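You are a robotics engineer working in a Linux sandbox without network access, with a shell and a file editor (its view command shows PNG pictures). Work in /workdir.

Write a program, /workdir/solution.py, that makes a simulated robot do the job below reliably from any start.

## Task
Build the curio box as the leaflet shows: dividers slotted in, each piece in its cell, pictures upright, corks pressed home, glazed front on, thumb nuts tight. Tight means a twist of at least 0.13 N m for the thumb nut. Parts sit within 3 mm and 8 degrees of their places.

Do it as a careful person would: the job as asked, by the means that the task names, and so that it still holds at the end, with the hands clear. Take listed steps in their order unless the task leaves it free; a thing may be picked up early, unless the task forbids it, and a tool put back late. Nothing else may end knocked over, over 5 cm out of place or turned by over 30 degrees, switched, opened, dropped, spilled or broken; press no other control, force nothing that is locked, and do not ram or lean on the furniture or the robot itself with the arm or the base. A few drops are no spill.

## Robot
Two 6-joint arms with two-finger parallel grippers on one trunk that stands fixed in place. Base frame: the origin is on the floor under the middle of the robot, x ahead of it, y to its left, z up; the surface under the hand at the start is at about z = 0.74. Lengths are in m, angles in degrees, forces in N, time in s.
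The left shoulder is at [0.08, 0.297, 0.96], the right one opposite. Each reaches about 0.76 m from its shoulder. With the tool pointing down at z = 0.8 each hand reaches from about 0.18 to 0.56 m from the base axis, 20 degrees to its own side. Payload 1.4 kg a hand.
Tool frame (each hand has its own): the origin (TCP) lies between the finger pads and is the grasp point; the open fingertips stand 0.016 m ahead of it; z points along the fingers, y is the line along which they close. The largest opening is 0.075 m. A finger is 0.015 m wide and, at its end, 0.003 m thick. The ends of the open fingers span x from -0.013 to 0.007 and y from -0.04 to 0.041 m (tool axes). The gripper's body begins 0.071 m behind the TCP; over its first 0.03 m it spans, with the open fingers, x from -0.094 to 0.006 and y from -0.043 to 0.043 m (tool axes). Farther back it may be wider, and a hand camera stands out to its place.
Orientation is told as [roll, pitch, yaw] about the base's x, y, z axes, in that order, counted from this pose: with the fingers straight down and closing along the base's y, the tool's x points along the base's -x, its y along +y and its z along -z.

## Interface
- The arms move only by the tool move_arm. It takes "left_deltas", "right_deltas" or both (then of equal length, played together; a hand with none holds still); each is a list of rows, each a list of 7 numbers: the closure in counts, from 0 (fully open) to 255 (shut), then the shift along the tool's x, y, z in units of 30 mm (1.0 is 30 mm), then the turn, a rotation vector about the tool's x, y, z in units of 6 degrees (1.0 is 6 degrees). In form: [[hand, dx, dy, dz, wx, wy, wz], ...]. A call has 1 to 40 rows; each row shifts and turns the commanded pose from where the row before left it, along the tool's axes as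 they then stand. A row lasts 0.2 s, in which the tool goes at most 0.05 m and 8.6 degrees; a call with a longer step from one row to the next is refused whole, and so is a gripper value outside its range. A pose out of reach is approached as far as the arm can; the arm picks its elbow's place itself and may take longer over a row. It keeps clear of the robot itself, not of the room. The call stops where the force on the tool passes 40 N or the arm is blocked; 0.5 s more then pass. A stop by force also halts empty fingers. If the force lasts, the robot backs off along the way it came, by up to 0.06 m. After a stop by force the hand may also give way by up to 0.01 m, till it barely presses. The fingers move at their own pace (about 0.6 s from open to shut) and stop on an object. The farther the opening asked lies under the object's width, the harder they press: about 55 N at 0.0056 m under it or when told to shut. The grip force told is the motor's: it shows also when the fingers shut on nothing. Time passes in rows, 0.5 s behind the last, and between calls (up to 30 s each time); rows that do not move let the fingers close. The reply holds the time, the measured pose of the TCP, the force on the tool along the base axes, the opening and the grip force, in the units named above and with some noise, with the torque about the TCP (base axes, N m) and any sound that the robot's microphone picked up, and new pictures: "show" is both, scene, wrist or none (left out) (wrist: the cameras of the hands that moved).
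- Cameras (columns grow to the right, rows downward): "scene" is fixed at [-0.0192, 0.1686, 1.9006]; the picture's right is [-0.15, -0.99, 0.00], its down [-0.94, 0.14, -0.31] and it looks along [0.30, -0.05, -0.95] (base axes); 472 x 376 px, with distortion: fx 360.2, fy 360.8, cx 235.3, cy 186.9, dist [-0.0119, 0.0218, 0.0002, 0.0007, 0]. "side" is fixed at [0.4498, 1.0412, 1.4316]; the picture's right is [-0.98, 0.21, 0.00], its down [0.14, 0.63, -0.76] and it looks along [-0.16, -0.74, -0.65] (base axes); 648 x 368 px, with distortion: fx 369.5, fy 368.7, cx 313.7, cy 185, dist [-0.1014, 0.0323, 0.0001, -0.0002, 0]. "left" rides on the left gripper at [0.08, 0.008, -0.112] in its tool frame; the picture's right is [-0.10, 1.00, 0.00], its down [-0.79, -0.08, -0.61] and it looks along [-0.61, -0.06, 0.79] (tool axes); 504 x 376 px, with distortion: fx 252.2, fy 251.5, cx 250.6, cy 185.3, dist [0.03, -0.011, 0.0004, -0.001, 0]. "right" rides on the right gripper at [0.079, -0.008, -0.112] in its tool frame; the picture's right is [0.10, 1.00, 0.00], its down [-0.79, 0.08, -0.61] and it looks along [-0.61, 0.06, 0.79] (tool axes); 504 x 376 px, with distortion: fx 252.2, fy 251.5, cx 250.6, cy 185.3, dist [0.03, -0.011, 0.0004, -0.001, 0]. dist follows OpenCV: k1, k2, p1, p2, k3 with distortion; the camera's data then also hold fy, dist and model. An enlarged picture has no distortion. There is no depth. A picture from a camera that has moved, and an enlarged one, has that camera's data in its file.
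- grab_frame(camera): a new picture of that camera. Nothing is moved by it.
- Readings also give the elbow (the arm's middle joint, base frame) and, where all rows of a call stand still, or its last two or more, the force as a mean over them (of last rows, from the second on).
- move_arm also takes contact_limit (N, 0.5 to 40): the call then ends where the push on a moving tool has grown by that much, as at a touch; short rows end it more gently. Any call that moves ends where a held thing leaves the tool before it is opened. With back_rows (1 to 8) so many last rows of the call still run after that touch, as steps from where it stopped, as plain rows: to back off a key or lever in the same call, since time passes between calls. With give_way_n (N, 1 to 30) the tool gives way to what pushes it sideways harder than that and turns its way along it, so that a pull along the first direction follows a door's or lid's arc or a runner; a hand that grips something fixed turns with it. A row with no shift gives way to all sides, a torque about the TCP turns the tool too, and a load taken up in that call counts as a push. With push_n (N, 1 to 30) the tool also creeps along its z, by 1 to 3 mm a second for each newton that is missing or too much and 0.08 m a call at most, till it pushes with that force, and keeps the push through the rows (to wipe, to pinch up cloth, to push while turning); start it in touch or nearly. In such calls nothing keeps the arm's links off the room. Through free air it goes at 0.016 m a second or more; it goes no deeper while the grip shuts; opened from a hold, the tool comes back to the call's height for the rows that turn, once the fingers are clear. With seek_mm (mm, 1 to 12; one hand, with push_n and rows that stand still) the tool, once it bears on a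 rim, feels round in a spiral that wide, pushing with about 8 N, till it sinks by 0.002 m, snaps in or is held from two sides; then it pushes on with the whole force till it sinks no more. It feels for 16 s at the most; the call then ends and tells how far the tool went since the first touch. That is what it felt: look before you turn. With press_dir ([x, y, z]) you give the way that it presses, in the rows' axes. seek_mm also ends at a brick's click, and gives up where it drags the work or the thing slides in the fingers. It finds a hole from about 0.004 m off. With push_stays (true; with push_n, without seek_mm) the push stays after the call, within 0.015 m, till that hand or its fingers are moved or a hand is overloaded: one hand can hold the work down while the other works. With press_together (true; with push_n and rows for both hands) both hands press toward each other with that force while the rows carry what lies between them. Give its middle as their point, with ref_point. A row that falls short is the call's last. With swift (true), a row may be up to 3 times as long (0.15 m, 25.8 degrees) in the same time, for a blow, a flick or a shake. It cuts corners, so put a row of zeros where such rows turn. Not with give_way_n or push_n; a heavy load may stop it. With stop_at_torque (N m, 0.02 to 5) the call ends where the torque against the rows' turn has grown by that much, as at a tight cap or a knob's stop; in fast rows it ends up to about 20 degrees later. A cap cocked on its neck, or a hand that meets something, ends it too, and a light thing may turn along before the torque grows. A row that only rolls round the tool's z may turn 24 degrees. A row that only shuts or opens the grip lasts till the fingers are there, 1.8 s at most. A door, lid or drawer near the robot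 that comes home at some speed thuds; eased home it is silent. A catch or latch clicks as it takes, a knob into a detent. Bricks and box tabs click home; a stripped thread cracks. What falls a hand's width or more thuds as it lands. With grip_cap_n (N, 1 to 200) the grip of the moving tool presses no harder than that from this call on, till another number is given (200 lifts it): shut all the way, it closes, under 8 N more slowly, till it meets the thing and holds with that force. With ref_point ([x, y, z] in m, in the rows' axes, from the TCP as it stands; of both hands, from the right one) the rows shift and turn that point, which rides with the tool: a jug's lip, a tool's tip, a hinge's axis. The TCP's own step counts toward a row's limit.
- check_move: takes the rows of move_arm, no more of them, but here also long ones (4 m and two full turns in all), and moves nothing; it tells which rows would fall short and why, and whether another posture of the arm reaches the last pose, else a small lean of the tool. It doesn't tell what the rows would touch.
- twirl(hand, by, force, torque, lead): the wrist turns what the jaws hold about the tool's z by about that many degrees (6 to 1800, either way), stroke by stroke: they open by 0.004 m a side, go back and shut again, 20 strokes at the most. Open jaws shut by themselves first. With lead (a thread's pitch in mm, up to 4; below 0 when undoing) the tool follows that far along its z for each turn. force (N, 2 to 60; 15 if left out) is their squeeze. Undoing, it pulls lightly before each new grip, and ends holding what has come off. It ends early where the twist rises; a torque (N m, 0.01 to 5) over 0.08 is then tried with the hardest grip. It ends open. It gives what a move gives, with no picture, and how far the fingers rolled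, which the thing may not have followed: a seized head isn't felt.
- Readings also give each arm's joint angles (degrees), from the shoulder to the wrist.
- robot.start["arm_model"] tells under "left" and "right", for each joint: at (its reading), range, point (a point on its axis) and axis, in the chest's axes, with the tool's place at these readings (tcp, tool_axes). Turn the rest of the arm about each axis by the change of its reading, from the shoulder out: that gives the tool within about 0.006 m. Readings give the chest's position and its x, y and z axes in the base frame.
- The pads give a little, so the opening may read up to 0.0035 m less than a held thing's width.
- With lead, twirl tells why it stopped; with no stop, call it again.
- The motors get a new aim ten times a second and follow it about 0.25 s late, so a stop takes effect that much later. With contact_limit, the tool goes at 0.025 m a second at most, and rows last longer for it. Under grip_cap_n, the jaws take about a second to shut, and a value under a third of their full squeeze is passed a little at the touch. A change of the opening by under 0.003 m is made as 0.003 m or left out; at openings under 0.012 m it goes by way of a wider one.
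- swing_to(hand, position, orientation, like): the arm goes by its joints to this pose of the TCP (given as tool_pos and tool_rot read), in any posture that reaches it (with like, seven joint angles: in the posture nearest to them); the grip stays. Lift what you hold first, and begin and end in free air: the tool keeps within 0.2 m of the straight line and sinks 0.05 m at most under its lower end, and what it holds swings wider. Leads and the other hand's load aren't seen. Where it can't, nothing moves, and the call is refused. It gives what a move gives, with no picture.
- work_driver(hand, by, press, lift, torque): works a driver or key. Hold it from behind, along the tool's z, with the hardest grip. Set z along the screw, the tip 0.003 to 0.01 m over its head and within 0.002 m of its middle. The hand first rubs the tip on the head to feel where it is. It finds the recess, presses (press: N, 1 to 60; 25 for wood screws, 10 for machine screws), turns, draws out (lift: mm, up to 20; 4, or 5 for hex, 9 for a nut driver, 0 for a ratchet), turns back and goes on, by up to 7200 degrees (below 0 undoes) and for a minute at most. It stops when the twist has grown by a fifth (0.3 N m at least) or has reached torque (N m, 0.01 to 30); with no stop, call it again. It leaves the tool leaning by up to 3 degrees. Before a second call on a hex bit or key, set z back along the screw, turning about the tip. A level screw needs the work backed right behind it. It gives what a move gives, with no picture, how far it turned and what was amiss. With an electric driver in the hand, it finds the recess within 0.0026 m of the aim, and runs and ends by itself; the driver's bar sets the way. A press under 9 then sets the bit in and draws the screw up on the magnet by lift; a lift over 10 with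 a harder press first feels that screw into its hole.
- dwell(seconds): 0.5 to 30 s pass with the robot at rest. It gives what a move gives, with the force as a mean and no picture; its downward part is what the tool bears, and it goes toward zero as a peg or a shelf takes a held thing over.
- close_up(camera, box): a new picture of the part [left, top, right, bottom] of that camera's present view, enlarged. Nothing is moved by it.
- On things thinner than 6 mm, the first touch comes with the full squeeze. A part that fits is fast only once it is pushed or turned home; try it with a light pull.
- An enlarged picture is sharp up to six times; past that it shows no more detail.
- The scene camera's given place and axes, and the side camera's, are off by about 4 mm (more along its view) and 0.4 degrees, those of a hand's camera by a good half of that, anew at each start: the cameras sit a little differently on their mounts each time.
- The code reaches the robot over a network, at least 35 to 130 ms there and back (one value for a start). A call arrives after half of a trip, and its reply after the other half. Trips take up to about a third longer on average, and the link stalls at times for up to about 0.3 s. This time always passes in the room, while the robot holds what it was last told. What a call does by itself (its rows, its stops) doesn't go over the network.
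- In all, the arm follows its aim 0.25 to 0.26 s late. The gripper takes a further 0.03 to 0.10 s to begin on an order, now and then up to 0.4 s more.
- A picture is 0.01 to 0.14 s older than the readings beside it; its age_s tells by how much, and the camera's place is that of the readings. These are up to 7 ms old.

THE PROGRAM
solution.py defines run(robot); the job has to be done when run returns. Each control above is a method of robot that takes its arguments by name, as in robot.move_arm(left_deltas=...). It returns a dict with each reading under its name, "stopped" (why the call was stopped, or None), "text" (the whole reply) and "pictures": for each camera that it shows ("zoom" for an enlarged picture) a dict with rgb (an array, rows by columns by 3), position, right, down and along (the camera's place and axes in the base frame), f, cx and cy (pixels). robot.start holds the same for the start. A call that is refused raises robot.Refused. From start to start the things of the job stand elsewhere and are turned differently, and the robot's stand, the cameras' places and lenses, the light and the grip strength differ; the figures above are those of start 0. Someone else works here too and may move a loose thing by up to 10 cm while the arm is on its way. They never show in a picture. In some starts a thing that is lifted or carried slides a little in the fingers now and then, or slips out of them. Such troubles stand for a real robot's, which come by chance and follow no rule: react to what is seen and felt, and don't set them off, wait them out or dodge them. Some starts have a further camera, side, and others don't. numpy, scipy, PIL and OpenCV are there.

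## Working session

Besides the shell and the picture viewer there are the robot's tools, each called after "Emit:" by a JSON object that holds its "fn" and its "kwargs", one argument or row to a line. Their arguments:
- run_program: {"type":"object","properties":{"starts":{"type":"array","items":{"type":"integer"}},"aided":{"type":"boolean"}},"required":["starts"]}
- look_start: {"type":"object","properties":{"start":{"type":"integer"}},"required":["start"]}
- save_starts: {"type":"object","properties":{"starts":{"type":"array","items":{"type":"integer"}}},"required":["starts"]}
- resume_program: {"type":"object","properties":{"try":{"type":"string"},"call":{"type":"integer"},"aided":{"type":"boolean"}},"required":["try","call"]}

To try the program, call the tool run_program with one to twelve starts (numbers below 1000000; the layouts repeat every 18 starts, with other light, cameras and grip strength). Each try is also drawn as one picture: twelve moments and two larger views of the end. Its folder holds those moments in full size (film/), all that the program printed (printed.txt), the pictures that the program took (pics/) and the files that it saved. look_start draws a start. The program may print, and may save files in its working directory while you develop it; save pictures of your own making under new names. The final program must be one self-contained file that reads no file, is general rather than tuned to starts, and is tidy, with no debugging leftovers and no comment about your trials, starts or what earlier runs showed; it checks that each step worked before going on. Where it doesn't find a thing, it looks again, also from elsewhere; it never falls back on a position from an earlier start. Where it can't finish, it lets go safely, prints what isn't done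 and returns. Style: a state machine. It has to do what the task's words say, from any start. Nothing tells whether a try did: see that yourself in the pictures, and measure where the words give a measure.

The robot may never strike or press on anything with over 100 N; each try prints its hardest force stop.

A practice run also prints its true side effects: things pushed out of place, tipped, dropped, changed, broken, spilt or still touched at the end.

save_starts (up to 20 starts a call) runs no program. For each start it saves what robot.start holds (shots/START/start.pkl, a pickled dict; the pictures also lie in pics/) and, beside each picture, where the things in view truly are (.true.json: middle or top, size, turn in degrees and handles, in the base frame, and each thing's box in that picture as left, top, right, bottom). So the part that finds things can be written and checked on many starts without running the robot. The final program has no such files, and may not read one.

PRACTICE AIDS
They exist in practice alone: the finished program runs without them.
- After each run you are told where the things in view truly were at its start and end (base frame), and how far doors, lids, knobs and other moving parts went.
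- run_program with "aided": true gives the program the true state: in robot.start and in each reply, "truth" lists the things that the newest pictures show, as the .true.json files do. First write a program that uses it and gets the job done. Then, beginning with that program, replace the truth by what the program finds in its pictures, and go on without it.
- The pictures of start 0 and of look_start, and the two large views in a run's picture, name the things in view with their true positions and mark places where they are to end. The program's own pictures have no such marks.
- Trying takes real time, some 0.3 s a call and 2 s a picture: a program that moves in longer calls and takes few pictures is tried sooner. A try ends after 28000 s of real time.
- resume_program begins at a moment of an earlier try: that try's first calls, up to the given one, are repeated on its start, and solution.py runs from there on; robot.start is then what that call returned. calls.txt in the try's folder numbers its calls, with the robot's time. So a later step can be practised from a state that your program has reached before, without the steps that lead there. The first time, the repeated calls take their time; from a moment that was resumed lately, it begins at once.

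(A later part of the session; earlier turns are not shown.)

```bash
cd /workdir; cat src/p8*.py src/p3*.py
```

```text
# ---------------------------------------------------------------------------------------------
# What is known of the bench

class Bench:
    """The poses of the case, the rack, the leaflet and the parts, and the ways to measure them."""

    def __init__(self, robot):
        self.robot, self.parts = robot, kit()
        self.case = self.rack = self.home = self.leaflet = self.mat = self.spaces = self.unseen = None
        self.fix, self.empty = np.eye(4), []

    def missing(self):
        return [part for part in self.parts if part.pose is None]

    def others(self, but=None):
        return [part for part in self.parts if part is not but and part.pose is not None]

    def stock(self):
        """The dividers in the rack."""
        return [part for part in self.others() if part.kind == "divider"
                and (np.abs((inv(self.rack) @ part.pose)[:2, 3]) < [0.15, 0.048]).all()]

    def bodies(self, but=None, rack=True):
        parts = [part for part in self.others(but) if rack or part not in self.stock()]
        return [(self.case, CASE)] + [(self.rack, RACK)] * rack + [(part.pose, part.bulk) for part in parts]

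    def terrain(self, but=None, rack=True):
        if self.leaflet is None:
            return Terrain([])
        return Terrain(self.bodies(but, rack), self.leaflet, self.mat)

    def marks(self):
        """The case with the large parts that are built in."""
        return CASE + [Posed(part.goal, solid) for part in self.parts if part.placed and not part.small
                       for solid in part.solids]

    def in_case(self, pose):
        return (np.abs((inv(self.case) @ pose)[:2, 3]) < [0.135, 0.072]).all()

    def rack_marks(self):
        """The rack with the dividers that are in it."""
        return RACK + [Posed(inv(self.rack) @ part.pose, solid) for part in self.stock() for solid in part.solids]

    def move_case(self, pose):
        for part in self.others() if self.case is not None else ():
            if self.in_case(part.pose):
                part.pose = pose @ inv(self.case) @ part.pose
        self.case = pose

    def move_rack(self, pose):
        if self.rack is None:
            self.rack = self.home = pose
            for part, (_, (x, y)) in zip(self.parts, RACK_SLOTS):
                part.pose = pose @ at(x * MM, y * MM, 5 * MM)
        for part in self.stock():
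            part.pose = pose @ inv(self.rack) @ part.pose
        self.rack = pose

    def move_all(self, change):
        """Corrects all that the scene camera has told."""
        self.fix, self.case, self.rack, self.home, self.leaflet = (
            change @ pose for pose in (self.fix, self.case, self.rack, self.home, self.leaflet))
        self.mat, self.spaces, self.unseen = (apply(change, points) for points in (self.mat, self.spaces, self.unseen))
        for part in self.others():
            part.pose = change @ part.pose

    def scene(self):
        picture = Picture(self.robot.grab_frame(camera="scene")["pictures"]["scene"])
        picture.pose = self.fix @ picture.told
        return picture

    def find_case(self, whole, hiding):
        """Finds the case in the scene picture. The first time, its size also tells the camera's true height."""
        view = Overview([whole], BENCH, hiding)
        view.keep_to(view.outline())
        contents = [Posed(part.goal, solid) for part in self.parts if part.placed and part.small for solid in part.solids]
        likeness, pose = view.find_large(self.marks() + contents, self.case)
        zoom = close_up(self.robot, "scene", whole, apply(pose, block_hull((-160, 160), (-95, 95), (0, 60)).corners()))
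        fit = Fit([zoom], pose, self.marks(), [TABLE, (pose, contents)],
                  [0.005, 0.005, 0.01 if self.case is None else 1e-4, 1e-3, 1e-3, 0.03], reach=12)
        note("find_case", likeness, fit.score, inv(pose) @ fit.pose, inv(pose if self.case is None else self.case) @ fit.pose)  #D
        if likeness < 0.5 or fit.score < 0.35:
            raise Trouble("the case isn't found")
        if self.case is None:
            self.fix = levelled(fit.pose) @ inv(fit.pose)
            whole.pose = self.fix @ whole.told
        self.move_case(levelled(fit.pose))

    def survey(self, arms):
        """Finds everything that the scene camera shows."""
        whole, hiding = self.scene(), [PLATE] + [arm_body(arm) for arm in arms]
        self.find_case(whole, hiding)
        view = Overview(scan(self.robot, whole, BENCH), BENCH, hiding)
        self.mat = view.outline()
        inland = cv2.erode(view.keep_to(self.mat), np.ones((21, 21)), borderValue=0) > 0
        self.spaces = view.points[::20, ::20][inland[::20, ::20]]
        view.hide([(self.case, self.marks())])
        likeness, rack = view.find_large(FULL_RACK if self.rack is None else self.rack_marks(), self.rack)
        if likeness < 0.5:
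            raise Trouble("the rack isn't found")
        self.move_rack(rack)
        view.hide([(rack, FULL_RACK)], 3)
        front = next(part for part in self.parts if part.kind == "front")
        if not front.placed:
            likeness, pose = view.find_large(FRONT)
            front.pose = pose if likeness > 0.5 else None
            view.hide([(pose, FRONT_PANE)] * (likeness > 0.5), 3)
        if self.leaflet is None:
            self.leaflet = view.find_large(LEAFLET, on_table(0, 0), 1)[1]
        view.hide([(self.leaflet, LEAFLET)], 3)
        self.unseen = view.points[::10, ::10][(inland & ~view.seen)[::10, ::10]]
        self.assign(view, [part for part in self.parts if part.small and not part.placed])

    def assign(self, view, parts):
        """Shares out the spots in a view among these parts. A part whose place is hidden stays where it was."""
        spots = [spot for spot in view.find_small({part.name: part.solids for part in parts})
                 if all(gap_xy(pose, max(spot.values(), key=lambda match: match[0])[1]) > 0.012 for pose in self.empty)]
        scores = np.full((len(parts), len(spots) + len(parts)), 0.58)
        for row, part in zip(scores, parts):
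            row[:len(spots)] = [likeness + 0.06 * (part.pose is not None and gap_xy(part.pose, pose) < 0.02)
                                for likeness, pose in (spot[part.name] for spot in spots)]
        for part, column in zip(parts, linear_sum_assignment(scores, maximize=True)[1]):
            if column < len(spots):
                part.pose = spots[column][part.name][1]
                if part.kind == "block":
                    picture = min(view.pictures[1:] or view.pictures,
                                  key=lambda tile: np.abs(tile.pixels(part.pose[:3, 3]) / tile.size - 0.5).max())
                    part.pose = read_block(picture, part.pose, part.name)[1]
            elif part.pose is not None and view.share(view.seen, apply(part.pose, part.middle)) > 0.7:
                part.pose = None
        note("assign", len(spots), [p.name for p in parts if p.pose is None], np.sort(scores.max(1))[:3])  #D

    def disturbed(self):
        """Whether the scene picture shows bare mat where something should be."""
        view = Overview([self.scene()], BENCH)
        points = [apply(part.pose, part.middle) for part in self.others() if part.small]
        points += [apply(self.case, [x, y, 0.02]) for x in (-0.12, 0.12) for y in (-0.055, 0.055)]
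        points += [apply(self.rack, [x, y, 0.012]) for x in (-0.135, 0.135) for y in (-0.03, 0.03)]
        points += [apply(part.pose, [x, y, 0.006]) for part in self.others() if part.kind == "front"
                   for x in (-0.133, 0.133) for y in (-0.07, 0.07)]
        shares = [view.share(view.bare, point) for point in points]
        if max(shares) > 0.4: note("disturbed", max(shares), points[int(np.argmax(shares))] / MM)  #D
        return max(shares) > 0.65

    def sight(self, arm, hiding=()):
        """A picture of the hand's camera and the tool's pose, both set right by the case that the picture shows."""
        picture = arm.picture()
        scenery = [TABLE, arm.hand(), *hiding] + [(part.pose, part.bulk) for part in self.parts if part.placed and part.small]
        best = None
        for reach in (9, 26):
            fit = Fit([picture], self.case, self.marks(), scenery, np.array([0.004] * 3 + [0.01] * 3) * reach / 9,
                      axes=arm.pose, reach=reach, rounds=(4, 3, 2, 2))
            best = fit if best is None or fit.score > best.score + 0.05 else best
            if best.score > 0.55:
                break
        self.score = best.score, best.count  #D
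        if best.score < 0.45: keep("sight", picture, best, scenery)  #D
        if best.score < 0.3:
            raise Trouble("the hand's camera doesn't show the case where it was")
        fix = self.case @ inv(best.pose)
        picture.pose = fix @ picture.pose
        return picture, fix @ arm.pose

    def follow_case(self, arm, tool, share=1.0):
        """Moves the case toward where the arm's readings put it, given the tool's pose from a sight."""
        self.move_case(blend(self.case, levelled(frame(self.case[:3, :3], (arm.pose @ inv(tool) @ self.case)[:3, 3])), share))

    def close_fit(self, arm, picture, tool, part, pose, sigma, axes=None, scenery=(), depths=(-4, -2, 2, 4)):
        """Fits a small part to a close-up. `sigma` holds in the tool's axes unless others are given."""
        zoom = close_up(self.robot, arm.side, picture, part.around(pose, 1.3))
        middle, scenery = apply(pose, part.middle), [arm.hand(tool, 1.0), *scenery]
        variants = [shifted(pose, unit(middle - zoom.pose[:3, 3]) * depth * MM) for depth in depths]
        fit = Fit([zoom], pose, part.bulk, scenery, sigma, axes=frame(tool[:3, :3] if axes is None else axes, middle),
                  reach=24, blind=True, rounds=(5, 4, 3, 2), variants=variants)
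        keep("close", zoom, fit, scenery, fit.score < 0.5)  #D
        return fit

    def find_rack(self, picture, hiding):
        """Measures the rack in a picture of a hand's camera. Tells whether it shows it standing on the mat."""
        around = [self.rack @ at(x * MM, y * MM, 0, turn * DEG)
                  for x in (-14, 0, 14) for y in range(-18, 19, 6) for turn in range(-6, 7, 3)]
        fits = []
        for reach, variants in ((14, ()), (8, around)):
            if not fits or fits[0].score < 0.55:
                fits.append(Fit([picture], self.rack, self.rack_marks(), [TABLE, *hiding], [0.01, 0.01, 0.001, 0.002, 0.002, 0.05],
                                reach=reach, variants=variants))
        fit = max(fits, key=lambda fit: fit.score)
        note("  rack", [fit.score for fit in fits], fit.count, inv(self.rack) @ fit.pose, "home", inv(self.home) @ fit.pose)  #D
        keep("rack", picture, fit, [TABLE, *hiding], fit.score < 0.6)  #D
        if fit.score > 0.35:
            self.move_rack(fit.pose)
        return fit.score > 0.35

    def locate(self, arm, part):
        """Measures a part under the hand. Returns the part that it turns out to be, or None where there is none."""
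        picture = arm.picture()
        if part.small:
            view = Overview([picture], part.pose[:2, 3] + np.array([[-0.09], [0.09]]), [arm.hand()])
            rivals = [rival for rival in self.parts if rival.kind == part.kind and not rival.placed]
            matches = {rival: view.match(part.pose, rival.solids, 0.016) for rival in [part] + rivals}
            note("  locate", part.name, {r.name: m[0] for r, m in matches.items()}, inv(part.pose) @ matches[part][1])  #D
            if matches[part][0] < 0.6: keep("locate", picture)  #D
            if max(likeness for likeness, _ in matches.values()) < 0.5:
                return None
            if part.kind == "block":
                zoom = close_up(self.robot, arm.side, picture, part.around(matches[part][1], 1.6))
                matches = {rival: read_block(zoom, matches[part][1], rival.name) for rival in rivals}
                note("  read", {r.name: m[0] for r, m in matches.items()}, inv(part.pose) @ matches[part][1])  #D
                if max(likeness for likeness, _ in matches.values()) < 0.5:
                    return None
            found = max(matches, key=lambda rival: matches[rival][0] + 0.03 * (rival is part))
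            part.pose, found.pose = found.pose, matches[found][1]
            part = found
        elif part in self.stock() and not self.find_rack(picture, [arm.hand()]):
            return None
        yaw = 1e-4 if part.turns is ROUND else 0.03
        scenery = [TABLE, arm.hand()] + self.bodies(part)
        fit = Fit([picture], part.pose, part.solids, scenery,
                  [0.002 if part.kind == "divider" else 0.006, 0.006, 0.001, 0.002, 0.002, yaw], reach=16 if part.kind == "front" else 6)
        note("  hover", fit.score, fit.count, inv(part.pose) @ fit.pose)  #D
        keep("hover", picture, fit, scenery, fit.score < 0.5)  #D
        if fit.score > 0.4:
            part.pose = fit.pose
        elif not part.small:
            return None
        if part.small:
            fit = self.close_fit(arm, picture, arm.pose, part, part.pose, [0.003] * 3 + [0.002, 0.002, yaw], np.eye(3))
            note("  close", fit.score, fit.count, inv(part.pose) @ fit.pose)  #D
            if fit.score > 0.5:
                part.pose = fit.pose
        return part

    def in_place(self, arm, part):
        """Where the hand's camera shows a part that should be in its place; None where it doesn't show it there."""
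        picture, tool = self.sight(arm)
        goal = self.case @ part.goal
        if part.small:
            fit = self.close_fit(arm, picture, tool, part, goal, [0.002] * 3 + [0.02, 0.02, 0.02 if part.kind == "block" else 1e-4],
                                 np.eye(3), self.bodies(part), ())
        else:
            scenery = [TABLE, arm.hand(tool)] + self.bodies(part)
            fit = Fit([picture], goal, part.solids, scenery, [0.001, 0.001, 0.003, 0.01, 0.02, 0.005], reach=5)
            keep("check", picture, fit, scenery, fit.score < 0.5)  #D
        note("  offset", fit.score, fit.count, inv(goal) @ fit.pose, self.score)  #D
        return fit.pose if fit.score > 0.3 else None

    def blind_spots(self):
        """Groups of points on the free mat that the scene camera hasn't shown, the largest first."""
        terrain = self.terrain()
        points, groups = np.array([point for point in self.unseen if terrain.clearance(point[None] - 8 * MM * UP, 4)]), []
        while len(points) > 3:
            near = norm(points[:, None] - points) < 0.09
            near = near[near.sum(1).argmax()]
            groups.append(points[near][::1 + near.sum() // 12])
            points = points[~near]
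        return groups

    def stages(self, part):
        """Places to put a part down on its way: free slots for a short divider, free spots on the mat for a small part."""
        if part.name == "short divider":
            return [self.case @ twin.goal for twin in self.parts if twin.name == part.name and twin is not part
                    and not any(gap_xy(other.pose, self.case @ twin.goal) < 0.01 for other in self.others() if other.name == part.name)]
        terrain, spots = self.terrain(), []
        disc = np.array([[r * np.cos(a), r * np.sin(a), 0.002] for r in (0.008, 0.02, 0.032) for a in ROUND])
        for x, y, _ in sorted(self.spaces, key=lambda space: norm(space[:2] - [0.33, 0])) if part.small else ():
            if len(spots) < 20 and terrain.clearance(apply(on_table(x, y), disc), 7):
                spots.append(on_table(x, y))
        return [spot @ at(yaw=yaw) for spot in spots for yaw in (ROUND[::2] if part.kind == "block" else [0])]


# ---------------------------------------------------------------------------------------------
# Models, in millimetres, each with its origin under its middle

MAT, DARK, SHADE, PAPER = (165, 178, 156), (74, 73, 75), (30, 29, 30), (205, 190, 160)
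BRASS, FINGER = (205, 160, 60), (58, 58, 60)
PIGMENT = {"blue": (80, 118, 188), "red": (190, 84, 72), "green": (96, 158, 84)}
THREAD = {"red": (160, 45, 50), "black": (55, 52, 58)}
PAINT = {"watch": (197, 189, 182), "bee": (225, 191, 105), "fish": (235, 168, 108)}
DRAWINGS = {
    "watch": "8858567577 5625246374 2222223243 2111112224 1124332115 2357774416 2456865505 "
             "4675458713 4688478713 4577667505 3466656217 5346330068 6643003798 5787778887",
    "bee": "4445689987 4555689986 5545578886 5544346665 5554015665 3334005433 3222003333 "
           "4443114676 4433015575 4433014565 4544444554 5555544444 5555544444 4555544444",
    "fish": "4434237654 3443023665 3343003554 3345435444 3345423444 3454422344 4675322343 "
            "5775322333 6665322333 8764323333 9853223343 9844213343 7644114344 6433223434"}
CELLS = {"blue jar": (-96, 32), "bee block": (-32, 32), "red reel": (32, 32), "green jar": (96, 32),
         "watch block": (-96, -32), "red jar": (-32, -32), "fish block": (32, -32), "black reel": (96, -32)}
STUDS = [(-131, -67), (131, 67), (131, -67), (-131, 67)]
FLOOR, SEAT_TOP, PEG_TOP, RIM, STUD_TOP = 6.0, 11.0, 28.0, 42.0, 55.5


def dim(colour, share=0.58):
    return tuple(share * np.array(colour))


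def slab(x, y, z0, z1, top, side, middle=(0, 0), step=6 * MM):
    return Box((middle[0] - x / 2, middle[1] - y / 2, z0), (middle[0] + x / 2, middle[1] + y / 2, z1), top, side, step)


def fence(outer, inner, z0, z1, top, side, middle=(0, 0)):
    bars = []
    for sign in (-1, 1):
        x, y = np.add(middle, sign * np.add(outer, inner) / 4)
        bars += [slab(outer[0], (outer[1] - inner[1]) / 2, z0, z1, top, side, (middle[0], y)),
                 slab((outer[0] - inner[0]) / 2, outer[1], z0, z1, top, side, (x, middle[1]))]
    return bars


def case_model():
    lining = FLOOR + 0.2
    solids = [slab(253, 125, 1, lining, PAPER, SHADE)] + fence((271, 143), (253, 125), 1, RIM, DARK, SHADE)
    solids += [Round(x, y, 2.43, RIM, STUD_TOP, BRASS, dim(BRASS, 0.9), count=8) for x, y in STUDS]
    for name, (x, y) in CELLS.items():
        variety, kind = name.split()
        if kind == "jar":
            solids += [Round(x, y, 17.95, lining, SEAT_TOP, PIGMENT[variety], dim(PIGMENT[variety]), bore=14.6)]
        elif kind == "reel":
            solids += [Round(x, y, 17.6, lining, lining + 0.3, THREAD[variety], THREAD[variety]),
                       Round(x, y, 3.42, lining, PEG_TOP - 1, (215, 175, 130), (130, 95, 60), count=8)]
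        else:
            solids += fence((38.15, 48.15), (31.25, 41.25), lining, SEAT_TOP, (190, 145, 105), (50, 35, 20), (x, y))
    return solids


@functools.lru_cache(maxsize=None)
def finger_models(width_mm, colour=UNKNOWN, margin=0.0):
    """Both fingers in the tool frame. A section gives z, the near and the far edge's x and the thickness."""
    sections = [(16.3, 5.5, -6, 0.5), (14.3, 7, -7.7, 2), (6, 7, -15.2, 3.6), (-4, 7, -22.4, 5.2), (-14, 7, -29, 7.4),
                (-26, 7, -36.2, 12.5), (-40, 7, -59, 18.3), (-56, 7, -80, 25), (-70, 7, -80, 25)]
    return [Hull([(x, sign * (width_mm / 2 + 0.5 + y), z + margin) for z, near, far, thick in pair
                  for x in (near + margin, far - margin) for y in (-margin, thick + margin)], colour, 2 * MM)
            for sign in (-1, 1) for pair in zip(sections, sections[1:])]


def jar_model(colour):
    return [Round(0, 0, 12, 1.8, 15, colour, dim(np.add(colour, MAT), 0.33), count=40)]


def reel_model(thread):
    pale = (232, 193, 148)
    return [Round(0, 0, 12.94, 26.9, 30, pale, dim(pale, 0.7), count=40), Round(0, 0, 3.96, 30, 30.02, SHADE, SHADE),
            Round(0, 0, 12.24, 3.1, 26.9, SHADE, dim(thread, 0.65), count=40),
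            Round(0, 0, 12.94, 0, 3.1, pale, dim(pale, 0.7), count=40)]


def divider_model(length, slots, half, top, side):
    """A board with slots at these x through its lower (0) or upper (1) half."""
    ends = [-length / 2, *(x + d for x in slots for d in (-1.75, 1.75)), length / 2]
    return ([Box((a, -1.5, 0), (b, 1.5, 35), top, side, 3 * MM) for a, b in zip(ends[::2], ends[1::2])]
            + [slab(3.5, 3, 17.5 * (1 - half), 17.5 * (2 - half), top, side, (x, 0), 20 * MM) for x in slots])


def block_hull(xs, ys, zs, step=12 * MM):
    return Hull(list(itertools.product(xs, ys, zs)), step=step)


PALM = block_hull((-97, 9), (-48, 48), (-101, -64))
WRIST = block_hull((-90, -10), (-35, 35), (-200, -101))
CAMERA = block_hull((68, 106), (-24, 24), (-142, -102), step=8 * MM)
CASE = case_model()
RACK = [slab(305, 96, 0, 14, (190, 155, 115), (135, 115, 82), step=5 * MM)]
LONG_DIVIDER = divider_model(258, (-64, 0, 64), 1, (100, 160, 148), (55, 108, 100))
SHORT_DIVIDER = divider_model(130, (0,), 0, (240, 225, 192), (165, 147, 118))
RACK_SLOTS = [(258, (0, 34)), (130, (-80, 0)), (130, (80, 0)), (130, (0, -34))]
FULL_RACK = RACK + [slab(length, 3, 5, 40, like[0].top, like[0].side, middle)
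                    for (length, middle), like in zip(RACK_SLOTS, [LONG_DIVIDER] + 3 * [SHORT_DIVIDER])]
GLASS = [Round(0, 0, 14, 0, 0.9, PAPER, SHADE, foot=13.45, count=0), Round(0, 0, 14, 0.9, 15.95, PAPER, MAT, count=40),
         Round(0, 0, 10.8, 15.95, 18.45, PAPER, SHADE, foot=14, count=40),
         Round(0, 0, 10.8, 18.45, 23, PAPER, MAT, count=40), Round(0, 0, 9.25, 23, 23.02, SHADE, SHADE, count=40)]
CORK = [Round(0, 0, 11.5, 6.4, 16, (218, 170, 113), (115, 90, 58), count=48), Round(0, 0, 9, 0, 6.4, SHADE, SHADE, count=0)]
NUT = [Round(0, 0, 9.9, 4, 13, BRASS, dim(BRASS, 0.6), count=48), Round(0, 0, 2.75, 13, 13.02, (60, 35, 10), SHADE),
       Round(0, 0, 6.3, 0, 4, SHADE, SHADE, count=0)]
FRONT = (fence((285, 157), (250, 123), 0, 6, DARK, dim(DARK, 0.8)) + [slab(14, 123, 0, 6, DARK, dim(DARK, 0.8))]
         + [Round(0, 0, 9.8, 15, 27, BRASS, dim(BRASS, 0.7), count=32), Round(0, 0, 5, 6, 15, BRASS, dim(BRASS), count=0)]
         + [Round(x, y, 3.05, 6, 6.05, (10, 10, 10), SHADE, count=12) for x, y in STUDS])
FRONT_PANE = [slab(285, 157, 0, 6, DARK, DARK), Round(0, 0, 10, 6, 27, BRASS, BRASS)]
PLATE = (on_table(0, 0), [block_hull((-120, 168), (-445, 445), (100, 123))])
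TABLE = (on_table(0, 0), [Box((-500, -1500, -30), (1500, 1500, 0), MAT, MAT)])
LEAFLET = [Hull([(x, y, z) for y in (-210, 210) for x, z in ((0, 0), (152, 264), (160, 0), (155, 264))],
                (206, 198, 186), 8 * MM)]
```

```bash
cd /workdir; cat src/p6*.py; cat dev/hooks.py; cat dev/tr.py
```

```text
# ---------------------------------------------------------------------------------------------
# The parts, and ways to grip and move them

HOVER, RELEASE = 45 * MM, 7 * MM
ROUND = np.arange(24) * 15 * DEG
LEANS = np.array([20, 10, 30, 0, 40, -10, 48, -20]) * DEG
FINGERTIP = np.array([5, 0, 16]) * MM
NUT_OPENING, NUT_CAUGHT, NUT_SEATED, CORK_HOME = 32 * MM, 53.1, 48.4, 23.5


class Part:
    """One piece of the kit. `goal` is its pose in the case, `entry` the height at which it meets its seat,
    `tips` how far over its foot the fingertips stay, and `turns` the turns that leave it the same."""

    def __init__(self, name, solids, goal, entry, tips, widths, turns, bulk=None):
        self.name, self.kind, self.solids, self.bulk = name, name.split()[-1], solids, bulk or solids
        self.goal, self.entry, self.tips = at(*np.array(goal[:3]) * MM, *goal[3:]), entry * MM, tips * MM
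        self.widths, self.turns = np.array(widths) * MM, turns
        self.small = self.kind not in ("divider", "front")
        self.points = np.vstack([solid.corners() for solid in self.bulk])
        self.outline = self.points[::4] if self.small else np.vstack([solid.edges(np.ones(3))[0] for solid in solids])[::4]
        self.middle = (self.points.min(0) + self.points.max(0)) / 2
        self.pose, self.placed, self.done, self.tries = None, False, False, 0

    def width(self, grip):
        return grip[:2, 1] ** 2 @ self.widths / norm(grip[:2, 1]) ** 2

    def opening(self, grip):
        """How wide the jaws come down on it."""
        return self.width(grip) + 14 * MM * (1 + abs(grip[2, 1]))

    def around(self, pose, factor):
        return apply(pose, (self.points - self.middle) * factor + self.middle)

    def grips(self, banks=(0, -4, 4)):
        """Ways to hold it: how little each is liked, the tool's pose in the part's frame as it closes, and the
        pose that it has afterwards. These differ where a banked hand takes a divider that then tips into line."""
        yaws = np.arange(4) * np.pi / 2 if self.kind == "block" else [0.0]
        shifts = np.array([0, -0.25, 0.25, -0.5, 0.5, -0.72, 0.72]) * self.points[:, 0].max()
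        for yaw, lean, shift, bank in itertools.product(yaws, LEANS, *((shifts, banks) if self.kind == "divider" else ([0], [0]))):
            cost = ((lean - 15 * DEG) / (25 * DEG)) ** 2 + (shift / 0.04) ** 2 + 0.3 * (len(yaws) > 1 and np.cos(yaw) > 0.5)
            grip, pivot = grip_at(yaw, lean, self.tips, shift), at(z=self.tips + 5 * MM)
            yield cost + abs(bank) / 2, pivot @ frame(rot_x(bank * DEG)) @ inv(pivot) @ grip, grip


def grip_at(yaw, lean, tips, shift=0.0):
    """The tool over a point on the x axis, with the lowest corner of its fingertips at the height `tips`."""
    axes = pointing(yaw, lean)
    height = tips + 5 * MM * np.cos(lean) + 6 * MM * abs(np.sin(lean))
    return frame(axes, np.array([shift, 0, height]) - axes[:, 2] * 11 * MM)


def kit():
    """The parts in the leaflet's order."""
    both = np.array([0, np.pi])
    parts = [Part("long divider", LONG_DIVIDER, (0, 0, FLOOR), RIM, 22, (3, 3), both)]
    parts += [Part("short divider", SHORT_DIVIDER, (x, 0, FLOOR, np.pi / 2), RIM, 22, (3, 3), both) for x in (-64, 0, 64)]
    parts += [Part(f"{name} jar", jar_model(colour), (*CELLS[f"{name} jar"], FLOOR), SEAT_TOP, 8, (28, 28), ROUND, GLASS)
              for name, colour in PIGMENT.items()]
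    parts += [Part("cork", CORK, (*CELLS[f"{name} jar"], CORK_HOME + 1.7), FLOOR + 23, 8, (23, 23), ROUND)
              for name in PIGMENT]
    parts += [Part(f"{name} reel", reel_model(colour), (*CELLS[f"{name} reel"], FLOOR), PEG_TOP, 10, (25, 25), ROUND)
              for name, colour in THREAD.items()]
    parts += [Part(f"{name} block", [slab(30, 40, 0, 26, colour, dim(colour, 0.65), step=2 * MM)],
                   (*CELLS[f"{name} block"], FLOOR), SEAT_TOP, 10, (30, 40), [0.0]) for name, colour in PAINT.items()]
    parts += [Part("glazed front", FRONT, (0, 0, RIM), STUD_TOP, 11, (20, 20), both)]
    parts += [Part("thumb nut", NUT, (x, y, NUT_CAUGHT), STUD_TOP, 4.5, (20, 20), ROUND) for x, y in STUDS]
    return parts


def strain(arm, pose, opening, terrain, rise=HOVER):
    """How awkward it is to come down to this tool pose with this opening; infinite where it can't be done."""
    q = inverse(arm.side, pose)
    if (q < JOINT_LOW).any() or (q > JOINT_HIGH).any():
        return np.inf
    q = arm.angles(pose)
    room = arm.slack(q)
    room = min(room, arm.slack(arm.angles(raised(pose, rise)))) if room > 3 * DEG else room
    if room < 3 * DEG:
        return np.inf
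    clearance = terrain.clearance(np.vstack([apply(pose, hand_points(int(opening / MM))), arm_points(arm, q)]))
    return 15 * DEG / room + 5 / clearance + 0.3 * q[5] ** 2 + q[0] ** 4 if clearance else np.inf


def easiest(arm, poses, opening, terrain):
    return min(((strain(arm, pose, opening, terrain), pose) for pose in poses), key=lambda option: option[0])


def stroke(arm, nut, grip, terrain):
    """The cost of screwing down a nut with this grip, the tool's pose as a stroke begins, and the stroke's angle."""
    ahead = bearing(arm.side, nut[:3, 3]) + np.arctan2(grip[0, 1], grip[1, 1])
    poses = [at(*nut[:3, 3], ahead + a * DEG) @ grip for a in range(100, -101, -10)]
    good = "".join("x" if strain(arm, pose, NUT_OPENING, terrain, 0.03) < 5.5 else " " for pose in poses)
    longest = max(good.split(" "), key=len)
    if len(longest) < 5:
        return np.inf, poses[0], 0.0
    return 60 / (len(longest) - 1) - 3, poses[good.index(longest)], (len(longest) - 1) * 10 * DEG


class Route(NamedTuple):
    """One handling of a part: the tool's pose in the part's frame as it takes hold and afterwards, and the part's
    pose at the end. The `deed` is to "insert" it, to "stage" it on its way there, to "drag" it nearer, or to "shift"
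    the rack by it."""
    cost: float
    deed: str
    arm: Arm
    touch: np.ndarray
    grip: np.ndarray
    end: np.ndarray = None


def cheapest(routes):
    return min((route for route in routes if route.cost < np.inf), key=lambda route: route.cost, default=None)


def nearest_arm(arms, pose):
    return min(arms, key=lambda arm: norm(pose[:2, 3] - SHOULDER[arm.side][:2]))


class Router:
    """Finds the easiest way to get a part from where it is to its goal."""
    EASY, DETOUR = 9.0, 4.0

    def __init__(self, arms, part, goal, terrain):
        self.part, self.terrain = part, terrain
        self.ways = [(arm, *grip) for arm in arms for grip in part.grips()]
        ends = {}
        for arm, _, _, grip in self.ways:
            if (arm, grip.tobytes()) not in ends:
                ends[arm, grip.tobytes()] = (stroke(arm, goal, grip, terrain)[:2] if part.kind == "nut"
                                             else self.reach(arm, goal, grip, part.width(grip) + RELEASE))
        self.ends = [ends[arm, grip.tobytes()] for arm, _, _, grip in self.ways]

    def reach(self, arm, pose, grip, opening=None):
        poses = [pose @ at(yaw=turn) @ grip for turn in self.part.turns]
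        return easiest(arm, poses, opening or self.part.opening(grip), self.terrain)

    def picks(self, pose):
        """For each way of holding, the route that lifts the part from this pose and leads nowhere yet."""
        routes = []
        for arm, cost, touch, grip in self.ways:
            effort, tool = self.reach(arm, pose, touch)
            if effort < np.inf and self.part.small:
                eye = (raised(tool, HOVER) @ arm.calibration.mounts[arm.side])[:3, 3]
                effort += 5 * (not self.terrain.shows(eye, apply(pose, self.part.middle)))
            turn = inv(pose) @ tool @ inv(touch)
            routes.append(Route(cost + effort, "insert", arm, turn @ touch, turn @ grip))
        return routes

    def best(self, pose, stages):
        """The best route from this pose, by way of one of the `stages` if need be; None if there is none."""
        picks = self.picks(pose)
        best = min((pick._replace(cost=pick.cost + cost, end=tool @ inv(pick.grip)) for pick, (cost, tool) in zip(picks, self.ends)),
                   key=lambda route: route.cost)
        firsts = sorted((pick for pick in picks if pick.cost < np.inf), key=lambda pick: pick.cost)[:4 if self.part.small else None]
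        lasts = sorted(((way[1] + end[0], way[0], way[3]) for way, end in zip(self.ways, self.ends)
                        if end[0] < np.inf and np.allclose(way[2], way[3])), key=lambda last: last[0])[:4]
        for stage in stages if best.cost > self.EASY and firsts and lasts else ():
            rest = self.DETOUR + 3 * gap_xy(stage, pose) + min(
                cost + self.reach(arm, stage, grip)[0] for cost, arm, grip in lasts)
            for first in firsts:
                if first.cost + rest < best.cost:
                    cost, tool = self.reach(first.arm, stage, first.grip)
                    if first.cost + cost + rest < best.cost:
                        best = first._replace(cost=first.cost + cost + rest, deed="stage", end=tool @ inv(first.grip))
        return cheapest([best])


def plan_drag(arms, part, pose, router):
    """The best way to draw a part nearer with the shut fingertips on its far edge; None if there is none."""
    arm = nearest_arm(arms, pose)
    ahead, rim = bearing(arm.side, pose[:3, 3]), apply(frame(pose[:3, :3]), part.points)
    rim = rim[rim[:, 2] > rim[:, 2].max() - 0.5 * MM]
    sides = ConvexHull(rim[:, :2]).equations
    footprint = apply(pose, np.vstack([solid.edges(np.ones(3))[0] for solid in part.bulk]) * [1, 1, 0] + 2 * MM * UP)
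    options = []
    for aside, length in itertools.product((0, -20, 20, -40, 40, -60, 60), (0.02, 0.035, 0.05, 0.07)):
        back = toward(ahead + aside * DEG)
        if not all(router.terrain.clearance(footprint - back * gone, 4) for gone in np.arange(0.01, length + 0.005, 0.005)):
            continue
        end = shifted(pose, -back * length)
        later = min(12 + 100 * (norm(end[:2, 3] - SHOULDER[arm.side][:2]) - 0.6), *(pick.cost for pick in router.picks(end)))
        edge = 1 / np.max(sides[:, :2] @ back[:2] / -sides[:, 2])
        for lean, roll, overhang in itertools.product((45, 52, 58, 63, 68), (-60, 60, -90, 90), (4 * MM, -7 * MM)):
            axes = pointing(ahead, lean * DEG) @ rot_z(roll * DEG)
            contact = np.array([6.5 * MM * (abs(roll) < 80), -np.sign(roll) * 2.5 * MM, 14 * MM - max(overhang, 0)])
            tool = frame(axes, pose[:3, 3] + back * (edge + min(overhang, 0)) + UP * rim[0, 2] - axes @ contact)
            effort = max(strain(arm, shifted(tool, -back * gone), 0, router.terrain, 0.03) for gone in (0, length / 2, length))
            if overhang > 0 or part.kind != "jar":
                cost = later + effort + 3 * (overhang < 0) + (aside / 40) ** 2 + 20 * length
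                options.append(Route(cost, "drag", arm, inv(pose) @ tool, inv(pose) @ tool, end))
    return cheapest(options)


def astray(pose, home, share=1.0):
    return gap_xy(pose, home) > 0.043 * share or gap_yaw(pose, home) > 26.5 * DEG * share


def plan_shift(arms, bench, handle, wanted):
    """The least move of the rack after which the dividers, or at least a `wanted` one, can be lifted straight out;
    None if there is none. The last divider has to leave the rack near its home."""
    arm, stock, terrain = nearest_arm(arms, bench.rack), bench.stock(), bench.terrain(rack=False)
    outline = RACK[0].edges(None)[0] * [1, 1, 0] + 2 * MM * UP
    spare = at(*toward(bearing(arm.side, bench.rack[:3, 3])) * 4 * MM)
    holds, beside = {}, {part: Terrain([(bench.rack, RACK)] + [(other.pose, other.bulk) for other in stock if other is not part])
                         for part in stock}
    for part in stock:
        routers = [Router([arm], part, bench.case @ twin.goal, terrain) for twin in bench.parts if twin.name == part.name and not twin.done]
        ways = [way for way, *ends in zip(routers[0].ways, *(router.ends for router in routers)) if min(end[0] for end in ends) < np.inf]
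        tools = (part.pose @ at(yaw=turn) @ way[2] for way in ways for turn in part.turns)
        holds[part] = [inv(bench.rack) @ tool for tool in tools if beside[part].clearance(apply(tool, hand_points(18)), 2)]

    @functools.lru_cache(maxsize=None)
    def frees(move, part):
        return all(any(strain(arm, spare @ racks[move] @ at(yaw=turn * DEG) @ hold, 18 * MM, terrain) < np.inf for hold in holds[part])
                   for turn in (-2.5, 2.5))

    def distance(rack):
        return (sum(share * (gap_xy(rack, pose) + 0.09 * gap_yaw(rack, pose)) for share, pose in ((1, bench.rack), (0.5, bench.home)))
                + 0.08 * astray(rack, bench.home, 0.91))

    racks = sorted((shifted(bench.home, [x * MM, y * MM, 0]) @ at(yaw=turn * DEG)
                    for x in range(-91, 8, 7) for y in range(-60, 61, 15) for turn in range(-48, 49, 4)), key=distance)
    racks = [rack for rack in racks if len(stock) > 1 or not astray(rack, bench.home, 0.91)]
    for (need, parts), (move, rack) in itertools.product(((all, stock), (any, wanted)), enumerate(racks)):
        path = [blend(bench.rack, rack, share) for share in np.linspace(1, 0, 7)]
        if all(terrain.clearance(apply(pose, outline), 4) for pose in path[:-2]) and need(frees(move, part) for part in parts):
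            seats, options = [pose @ inv(bench.rack) @ handle.pose for pose in path[::3]], []
            for (cost, touch, grip), turn in itertools.product(handle.grips(range(-28, 29, 7)), handle.turns):
                touch, grip = at(yaw=turn) @ touch, at(yaw=turn) @ grip
                for seat in seats:
                    cost += strain(arm, seat @ touch, handle.opening(touch), terrain) / 3 if cost < np.inf else 0
                if cost < np.inf and beside[handle].clearance(apply(handle.pose @ touch, hand_points(int(handle.opening(touch) / MM))), 2):
                    options.append(Route(cost, "shift", arm, touch, grip, seats[0]))
            if options:
                return cheapest(options)
    return None


# ---- development hooks (never in the final program)
import os, re, pickle, time, traceback, json, resource
np.set_printoptions(precision=1, suppress=True, linewidth=400)
DEV = dict(log=None, n=0, t=0.0, kept=0, truth={}, job=None, state='')
def _fmt(a):
    if isinstance(a, np.ndarray) and a.shape == (4, 4):
        v = untwist(a); return '[' + ' '.join(f'{x:.1f}' for x in v[:3] / MM) + ' | ' + ' '.join(f'{x:.1f}' for x in v[3:] / DEG) + ']'
    if isinstance(a, np.ndarray):
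        return '[' + ' '.join(f'{x:.1f}' for x in a.ravel()) + ']'
    if isinstance(a, (float, np.floating)): return f'{a:.2f}'
    if isinstance(a, (tuple, list)): return '(' + ' '.join(map(_fmt, a)) + ')'
    if isinstance(a, dict): return '{' + ', '.join(f'{k}: {_fmt(v)}' for k, v in a.items()) + '}'
    return str(a)
def note(*a):
    if DEV['log'] is None: DEV['log'] = open('log.txt', 'w', 1)
    print(' '.join(map(_fmt, a)), file=DEV['log'])
def keep(tag, picture, fit=None, scenery=None, when=True):
    if not (when or CONFIG.get('all')) or DEV['kept'] > CONFIG.get('max', 250): return
    os.makedirs('k', exist_ok=True); DEV['kept'] += 1; name = f"k/{DEV['n']:04d}_{tag}"
    im = np.ascontiguousarray(picture.rgb).copy()
    if fit is not None:
        for view in fit.views:
            if view.picture is picture:
                for u, w in zip(picture.pixels(apply(fit.pose, view.points)), getattr(view, 'weight', np.zeros(len(view.points)))):
                    cv2.circle(im, (int(round(u[0] * 8)), int(round(u[1] * 8))), 7, (255, 0, 0) if w > .3 else (0, 0, 255), -1, cv2.LINE_AA, 3)
    cv2.imwrite(name + '.jpg', im[..., ::-1], [cv2.IMWRITE_JPEG_QUALITY, 88])
    job = DEV['job']; d = dict(rgb=cv2.imencode('.png', picture.rgb)[1], pose=picture.pose, told=picture.told, focal=picture.focal, centre=picture.centre,
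             job=snapshot(job), fit=fit and dict(pose=fit.pose, start=fit.start, axes=fit.axes, score=fit.score), scenery=[b[0] for b in scenery or ()], truth=DEV['truth'])
    pickle.dump(d, open(name + '.pkl', 'wb'))
    if when: note('    kept', name)
def true_of(name, near):
    kind = name.split()[-1]; first = name.split()[0]; out = []
    for key, things in DEV['truth'].items():
        if kind in key and (first in key or kind == 'front'): out += things
    case = DEV['truth'].get('black curio case')
    if not out or not case or near is None: return None
    t = min(out, key=lambda t: norm(np.array(t['centre'][:2]) - near[:2, 3])); job = DEV['job']
    yaw = case[0]['yaw'] * DEG; yaw += np.pi * round(wrap(yaw_of(job.bench.case) - yaw) / np.pi)
    C = on_table(*case[0]['centre'][:2], yaw)
    return apply(inv(C), t['centre']) / MM, 'tilt', t.get('tilt'), 'yaw', wrap(t['yaw'] * DEG - yaw) / DEG, t.get('foot_top_z'), 'case', inv(job.bench.case) @ C
def true_at(name, near, robot):
    robot.grab_frame(camera=DEV['job'].route.arm.side); kind = name.split()[-1]; first = name.split()[0]
    out = [t for key, things in DEV['truth'].items() if kind in key and first in key for t in things]
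    if not out: return None
    t = min(out, key=lambda t: norm(np.array(t['centre'][:2]) - near[:2, 3])); return np.array(t['centre']) / MM, t.get('tilt'), t['yaw']
def true_rack(robot):
    robot.grab_frame(camera=DEV['job'].route.arm.side)
    return [(np.array(t['centre']) / MM - [0, 0, 740], t.get('tilt')) for key, things in DEV['truth'].items() if 'divider' in key or 'rack' in key for t in things if t['centre'][1] < -.05]
class Logged:
    def __init__(s, r):
        s.r = r; s.start = r.start; s.Refused = r.Refused; s.see(r.start)
        if r.start['time'] > 0: s.start = {**pickle.load(open('/workdir/shots/0/start.pkl', 'rb')), 'time': r.start['time']}
    def see(s, reply):
        DEV['t'] = reply.get('time', DEV['t']); T = {}
        for t in reply.get('truth') or []: T.setdefault(t['name'], []).append(t)
        DEV['truth'] = {**DEV['truth'], **T}
        for line in (reply.get('text') or '').split('\n') if 'time' in reply and DEV['n'] else ():
            if line and not line.startswith(('left_', 'right_', 'chest', 'time:', 'picture', 'truth', 'Picture', 'stops so far')) and 'allow a turn' not in line: note('    TEXT', DEV['n'], line[:260])
    def __getattr__(s, k):
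        f = getattr(s.r, k)
        def g(**kw):
            DEV['n'] += 1; reply = f(**kw); s.see(reply)
            for side in SIDES:
                if side + '_deltas' in kw and k == 'move_arm':
                    if 'calls' not in DEV: DEV['calls'] = open('moves.txt', 'w', 1)
                    arm = DEV['job'] and DEV['job'].arms[side == 'right']; rows = kw[side + '_deltas']; p = np.array(reply[side + '_tool_pos'])
                    print(DEV['n'], side[0], len(rows), f"c{rows[-1][0]:.0f}", kw.get('grip_cap_n', ''), 'p', _fmt(p / MM - [0, 0, 740]), 'lag', arm and _fmt((arm.command[:3, 3] - p) / MM + 1e-9), 'q', _fmt(np.array(reply[side + '_joint angles'])),
                          'F', _fmt(np.array(reply[side + '_ft_force'])), f"w {reply[side + '_width'] / MM:.1f} {reply[side + '_finger_force']}", file=DEV['calls'])
            return reply
        return g
def snapshot(job):
    b = job.bench; r = job.route
    return dict(n=DEV['n'], cal=dict(job.calibration.__dict__), bench={k: v for k, v in b.__dict__.items() if k not in ('robot', 'parts')},
                parts=[{k: v for k, v in p.__dict__.items() if k in PART_KEYS} for p in b.parts],
                arms=[{k: v for k, v in a.__dict__.items() if k not in ('robot', 'calibration', 'reply')} for a in job.arms],
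                job={k: v for k, v in job.__dict__.items() if isinstance(v, (bool, int, float, np.ndarray, type(None))) and k != 'route'},
                part=b.parts.index(job.part), route=r and {**r._asdict(), 'arm': job.arms.index(r.arm)}, state=DEV['state'])
PART_KEYS = ('pose', 'placed', 'done', 'tries', 'goal')
def restore(job, d):
    job.calibration.__dict__.update(d['cal']); job.bench.__dict__.update(d['bench']); job.__dict__.update(d['job'])
    for p, v in zip(job.bench.parts, d['parts']): p.__dict__.update(v)
    for a, v in zip(job.arms, d['arms']): a.__dict__.update(v)
    job.part = job.bench.parts[d['part']]; job.route = d['route'] and Route(**{**d['route'], 'arm': job.arms[d['route']['arm']]})
try: CONFIG = json.load(open('/workdir/dev/config.json'))
except Exception: CONFIG = {}
def start_number():
    m = re.search(r'start(\d+)', os.getcwd()); return m.group(1) if m else ''
def resumed(job, state):
    DEV['job'] = job
    if job.robot.start['time'] > 0:
        d = pickle.load(open(CONFIG['resume'], 'rb')); restore(job, d); DEV['n'] = d['n']; state = getattr(job, d['state'])
        for p in job.bench.parts: p.tries = 0
    return state
def entered(job, state):
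    DEV['state'] = state.__name__; only = CONFIG.get('only', {}).get(start_number()) or CONFIG.get('only', {}).get('all')
    if only and state == job.choose:
        for p in job.bench.parts:
            if not any(w in p.name for w in only): p.done = True
    note(f"== {state.__name__} {job.part.name} call {DEV['n']} t {DEV['t']:.0f} cpu {time.process_time():.0f} mem {resource.getrusage(resource.RUSAGE_SELF).ru_maxrss // 1024}")
    os.makedirs('ck', exist_ok=True); pickle.dump(snapshot(job), open(f"ck/{DEV['n']:04d}_{state.__name__}.pkl", 'wb'))
    if DEV['t'] > CONFIG.get('until', 1e9) and state != job.finish: raise SystemExit
def crashed(job):
    note('CRASH', traceback.format_exc()); print('CRASH', traceback.format_exc()[-300:]); DEV['crashes'] = DEV.get('crashes', 0) + 1
    return job.recover if DEV['crashes'] < 2 else None
import sys,re,glob
# tr.py RUN PART [fail|ok|all] [max] : compact look sequences of insert states
run,part=sys.argv[1:3]; which=(sys.argv+['fail'])[3]; mx=int((sys.argv+[0,99])[4]) if len(sys.argv)>4 else 99
for d in sorted(glob.glob(f'/workdir/runs/{run}*')):
    L=open(d+'/log.txt').read().split('\n== '); n=0
    for blk in L:
        h=blk.split('\n')[0]
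        if h.startswith('insert') and part in h:
            bad='TROUBLE' in blk
            if which=='all' or bad==(which=='fail'):
                n+=1
                if n>mx: continue
                print('##',d.split('/')[-1],' '.join(h.split()[1:7]),'FAIL' if bad else 'ok')
                for l in blk.split('\n')[1:]:
                    m=re.match(r'  look \[(.*?)\] \((.*?) .*?\) (.*)',l)
                    if m: print('   ',m.group(1),' s',m.group(2)[1:],'F',m.group(3))
                    elif re.match(r'  (in hand|over)|TROUBLE',l): print(l[:100])
```

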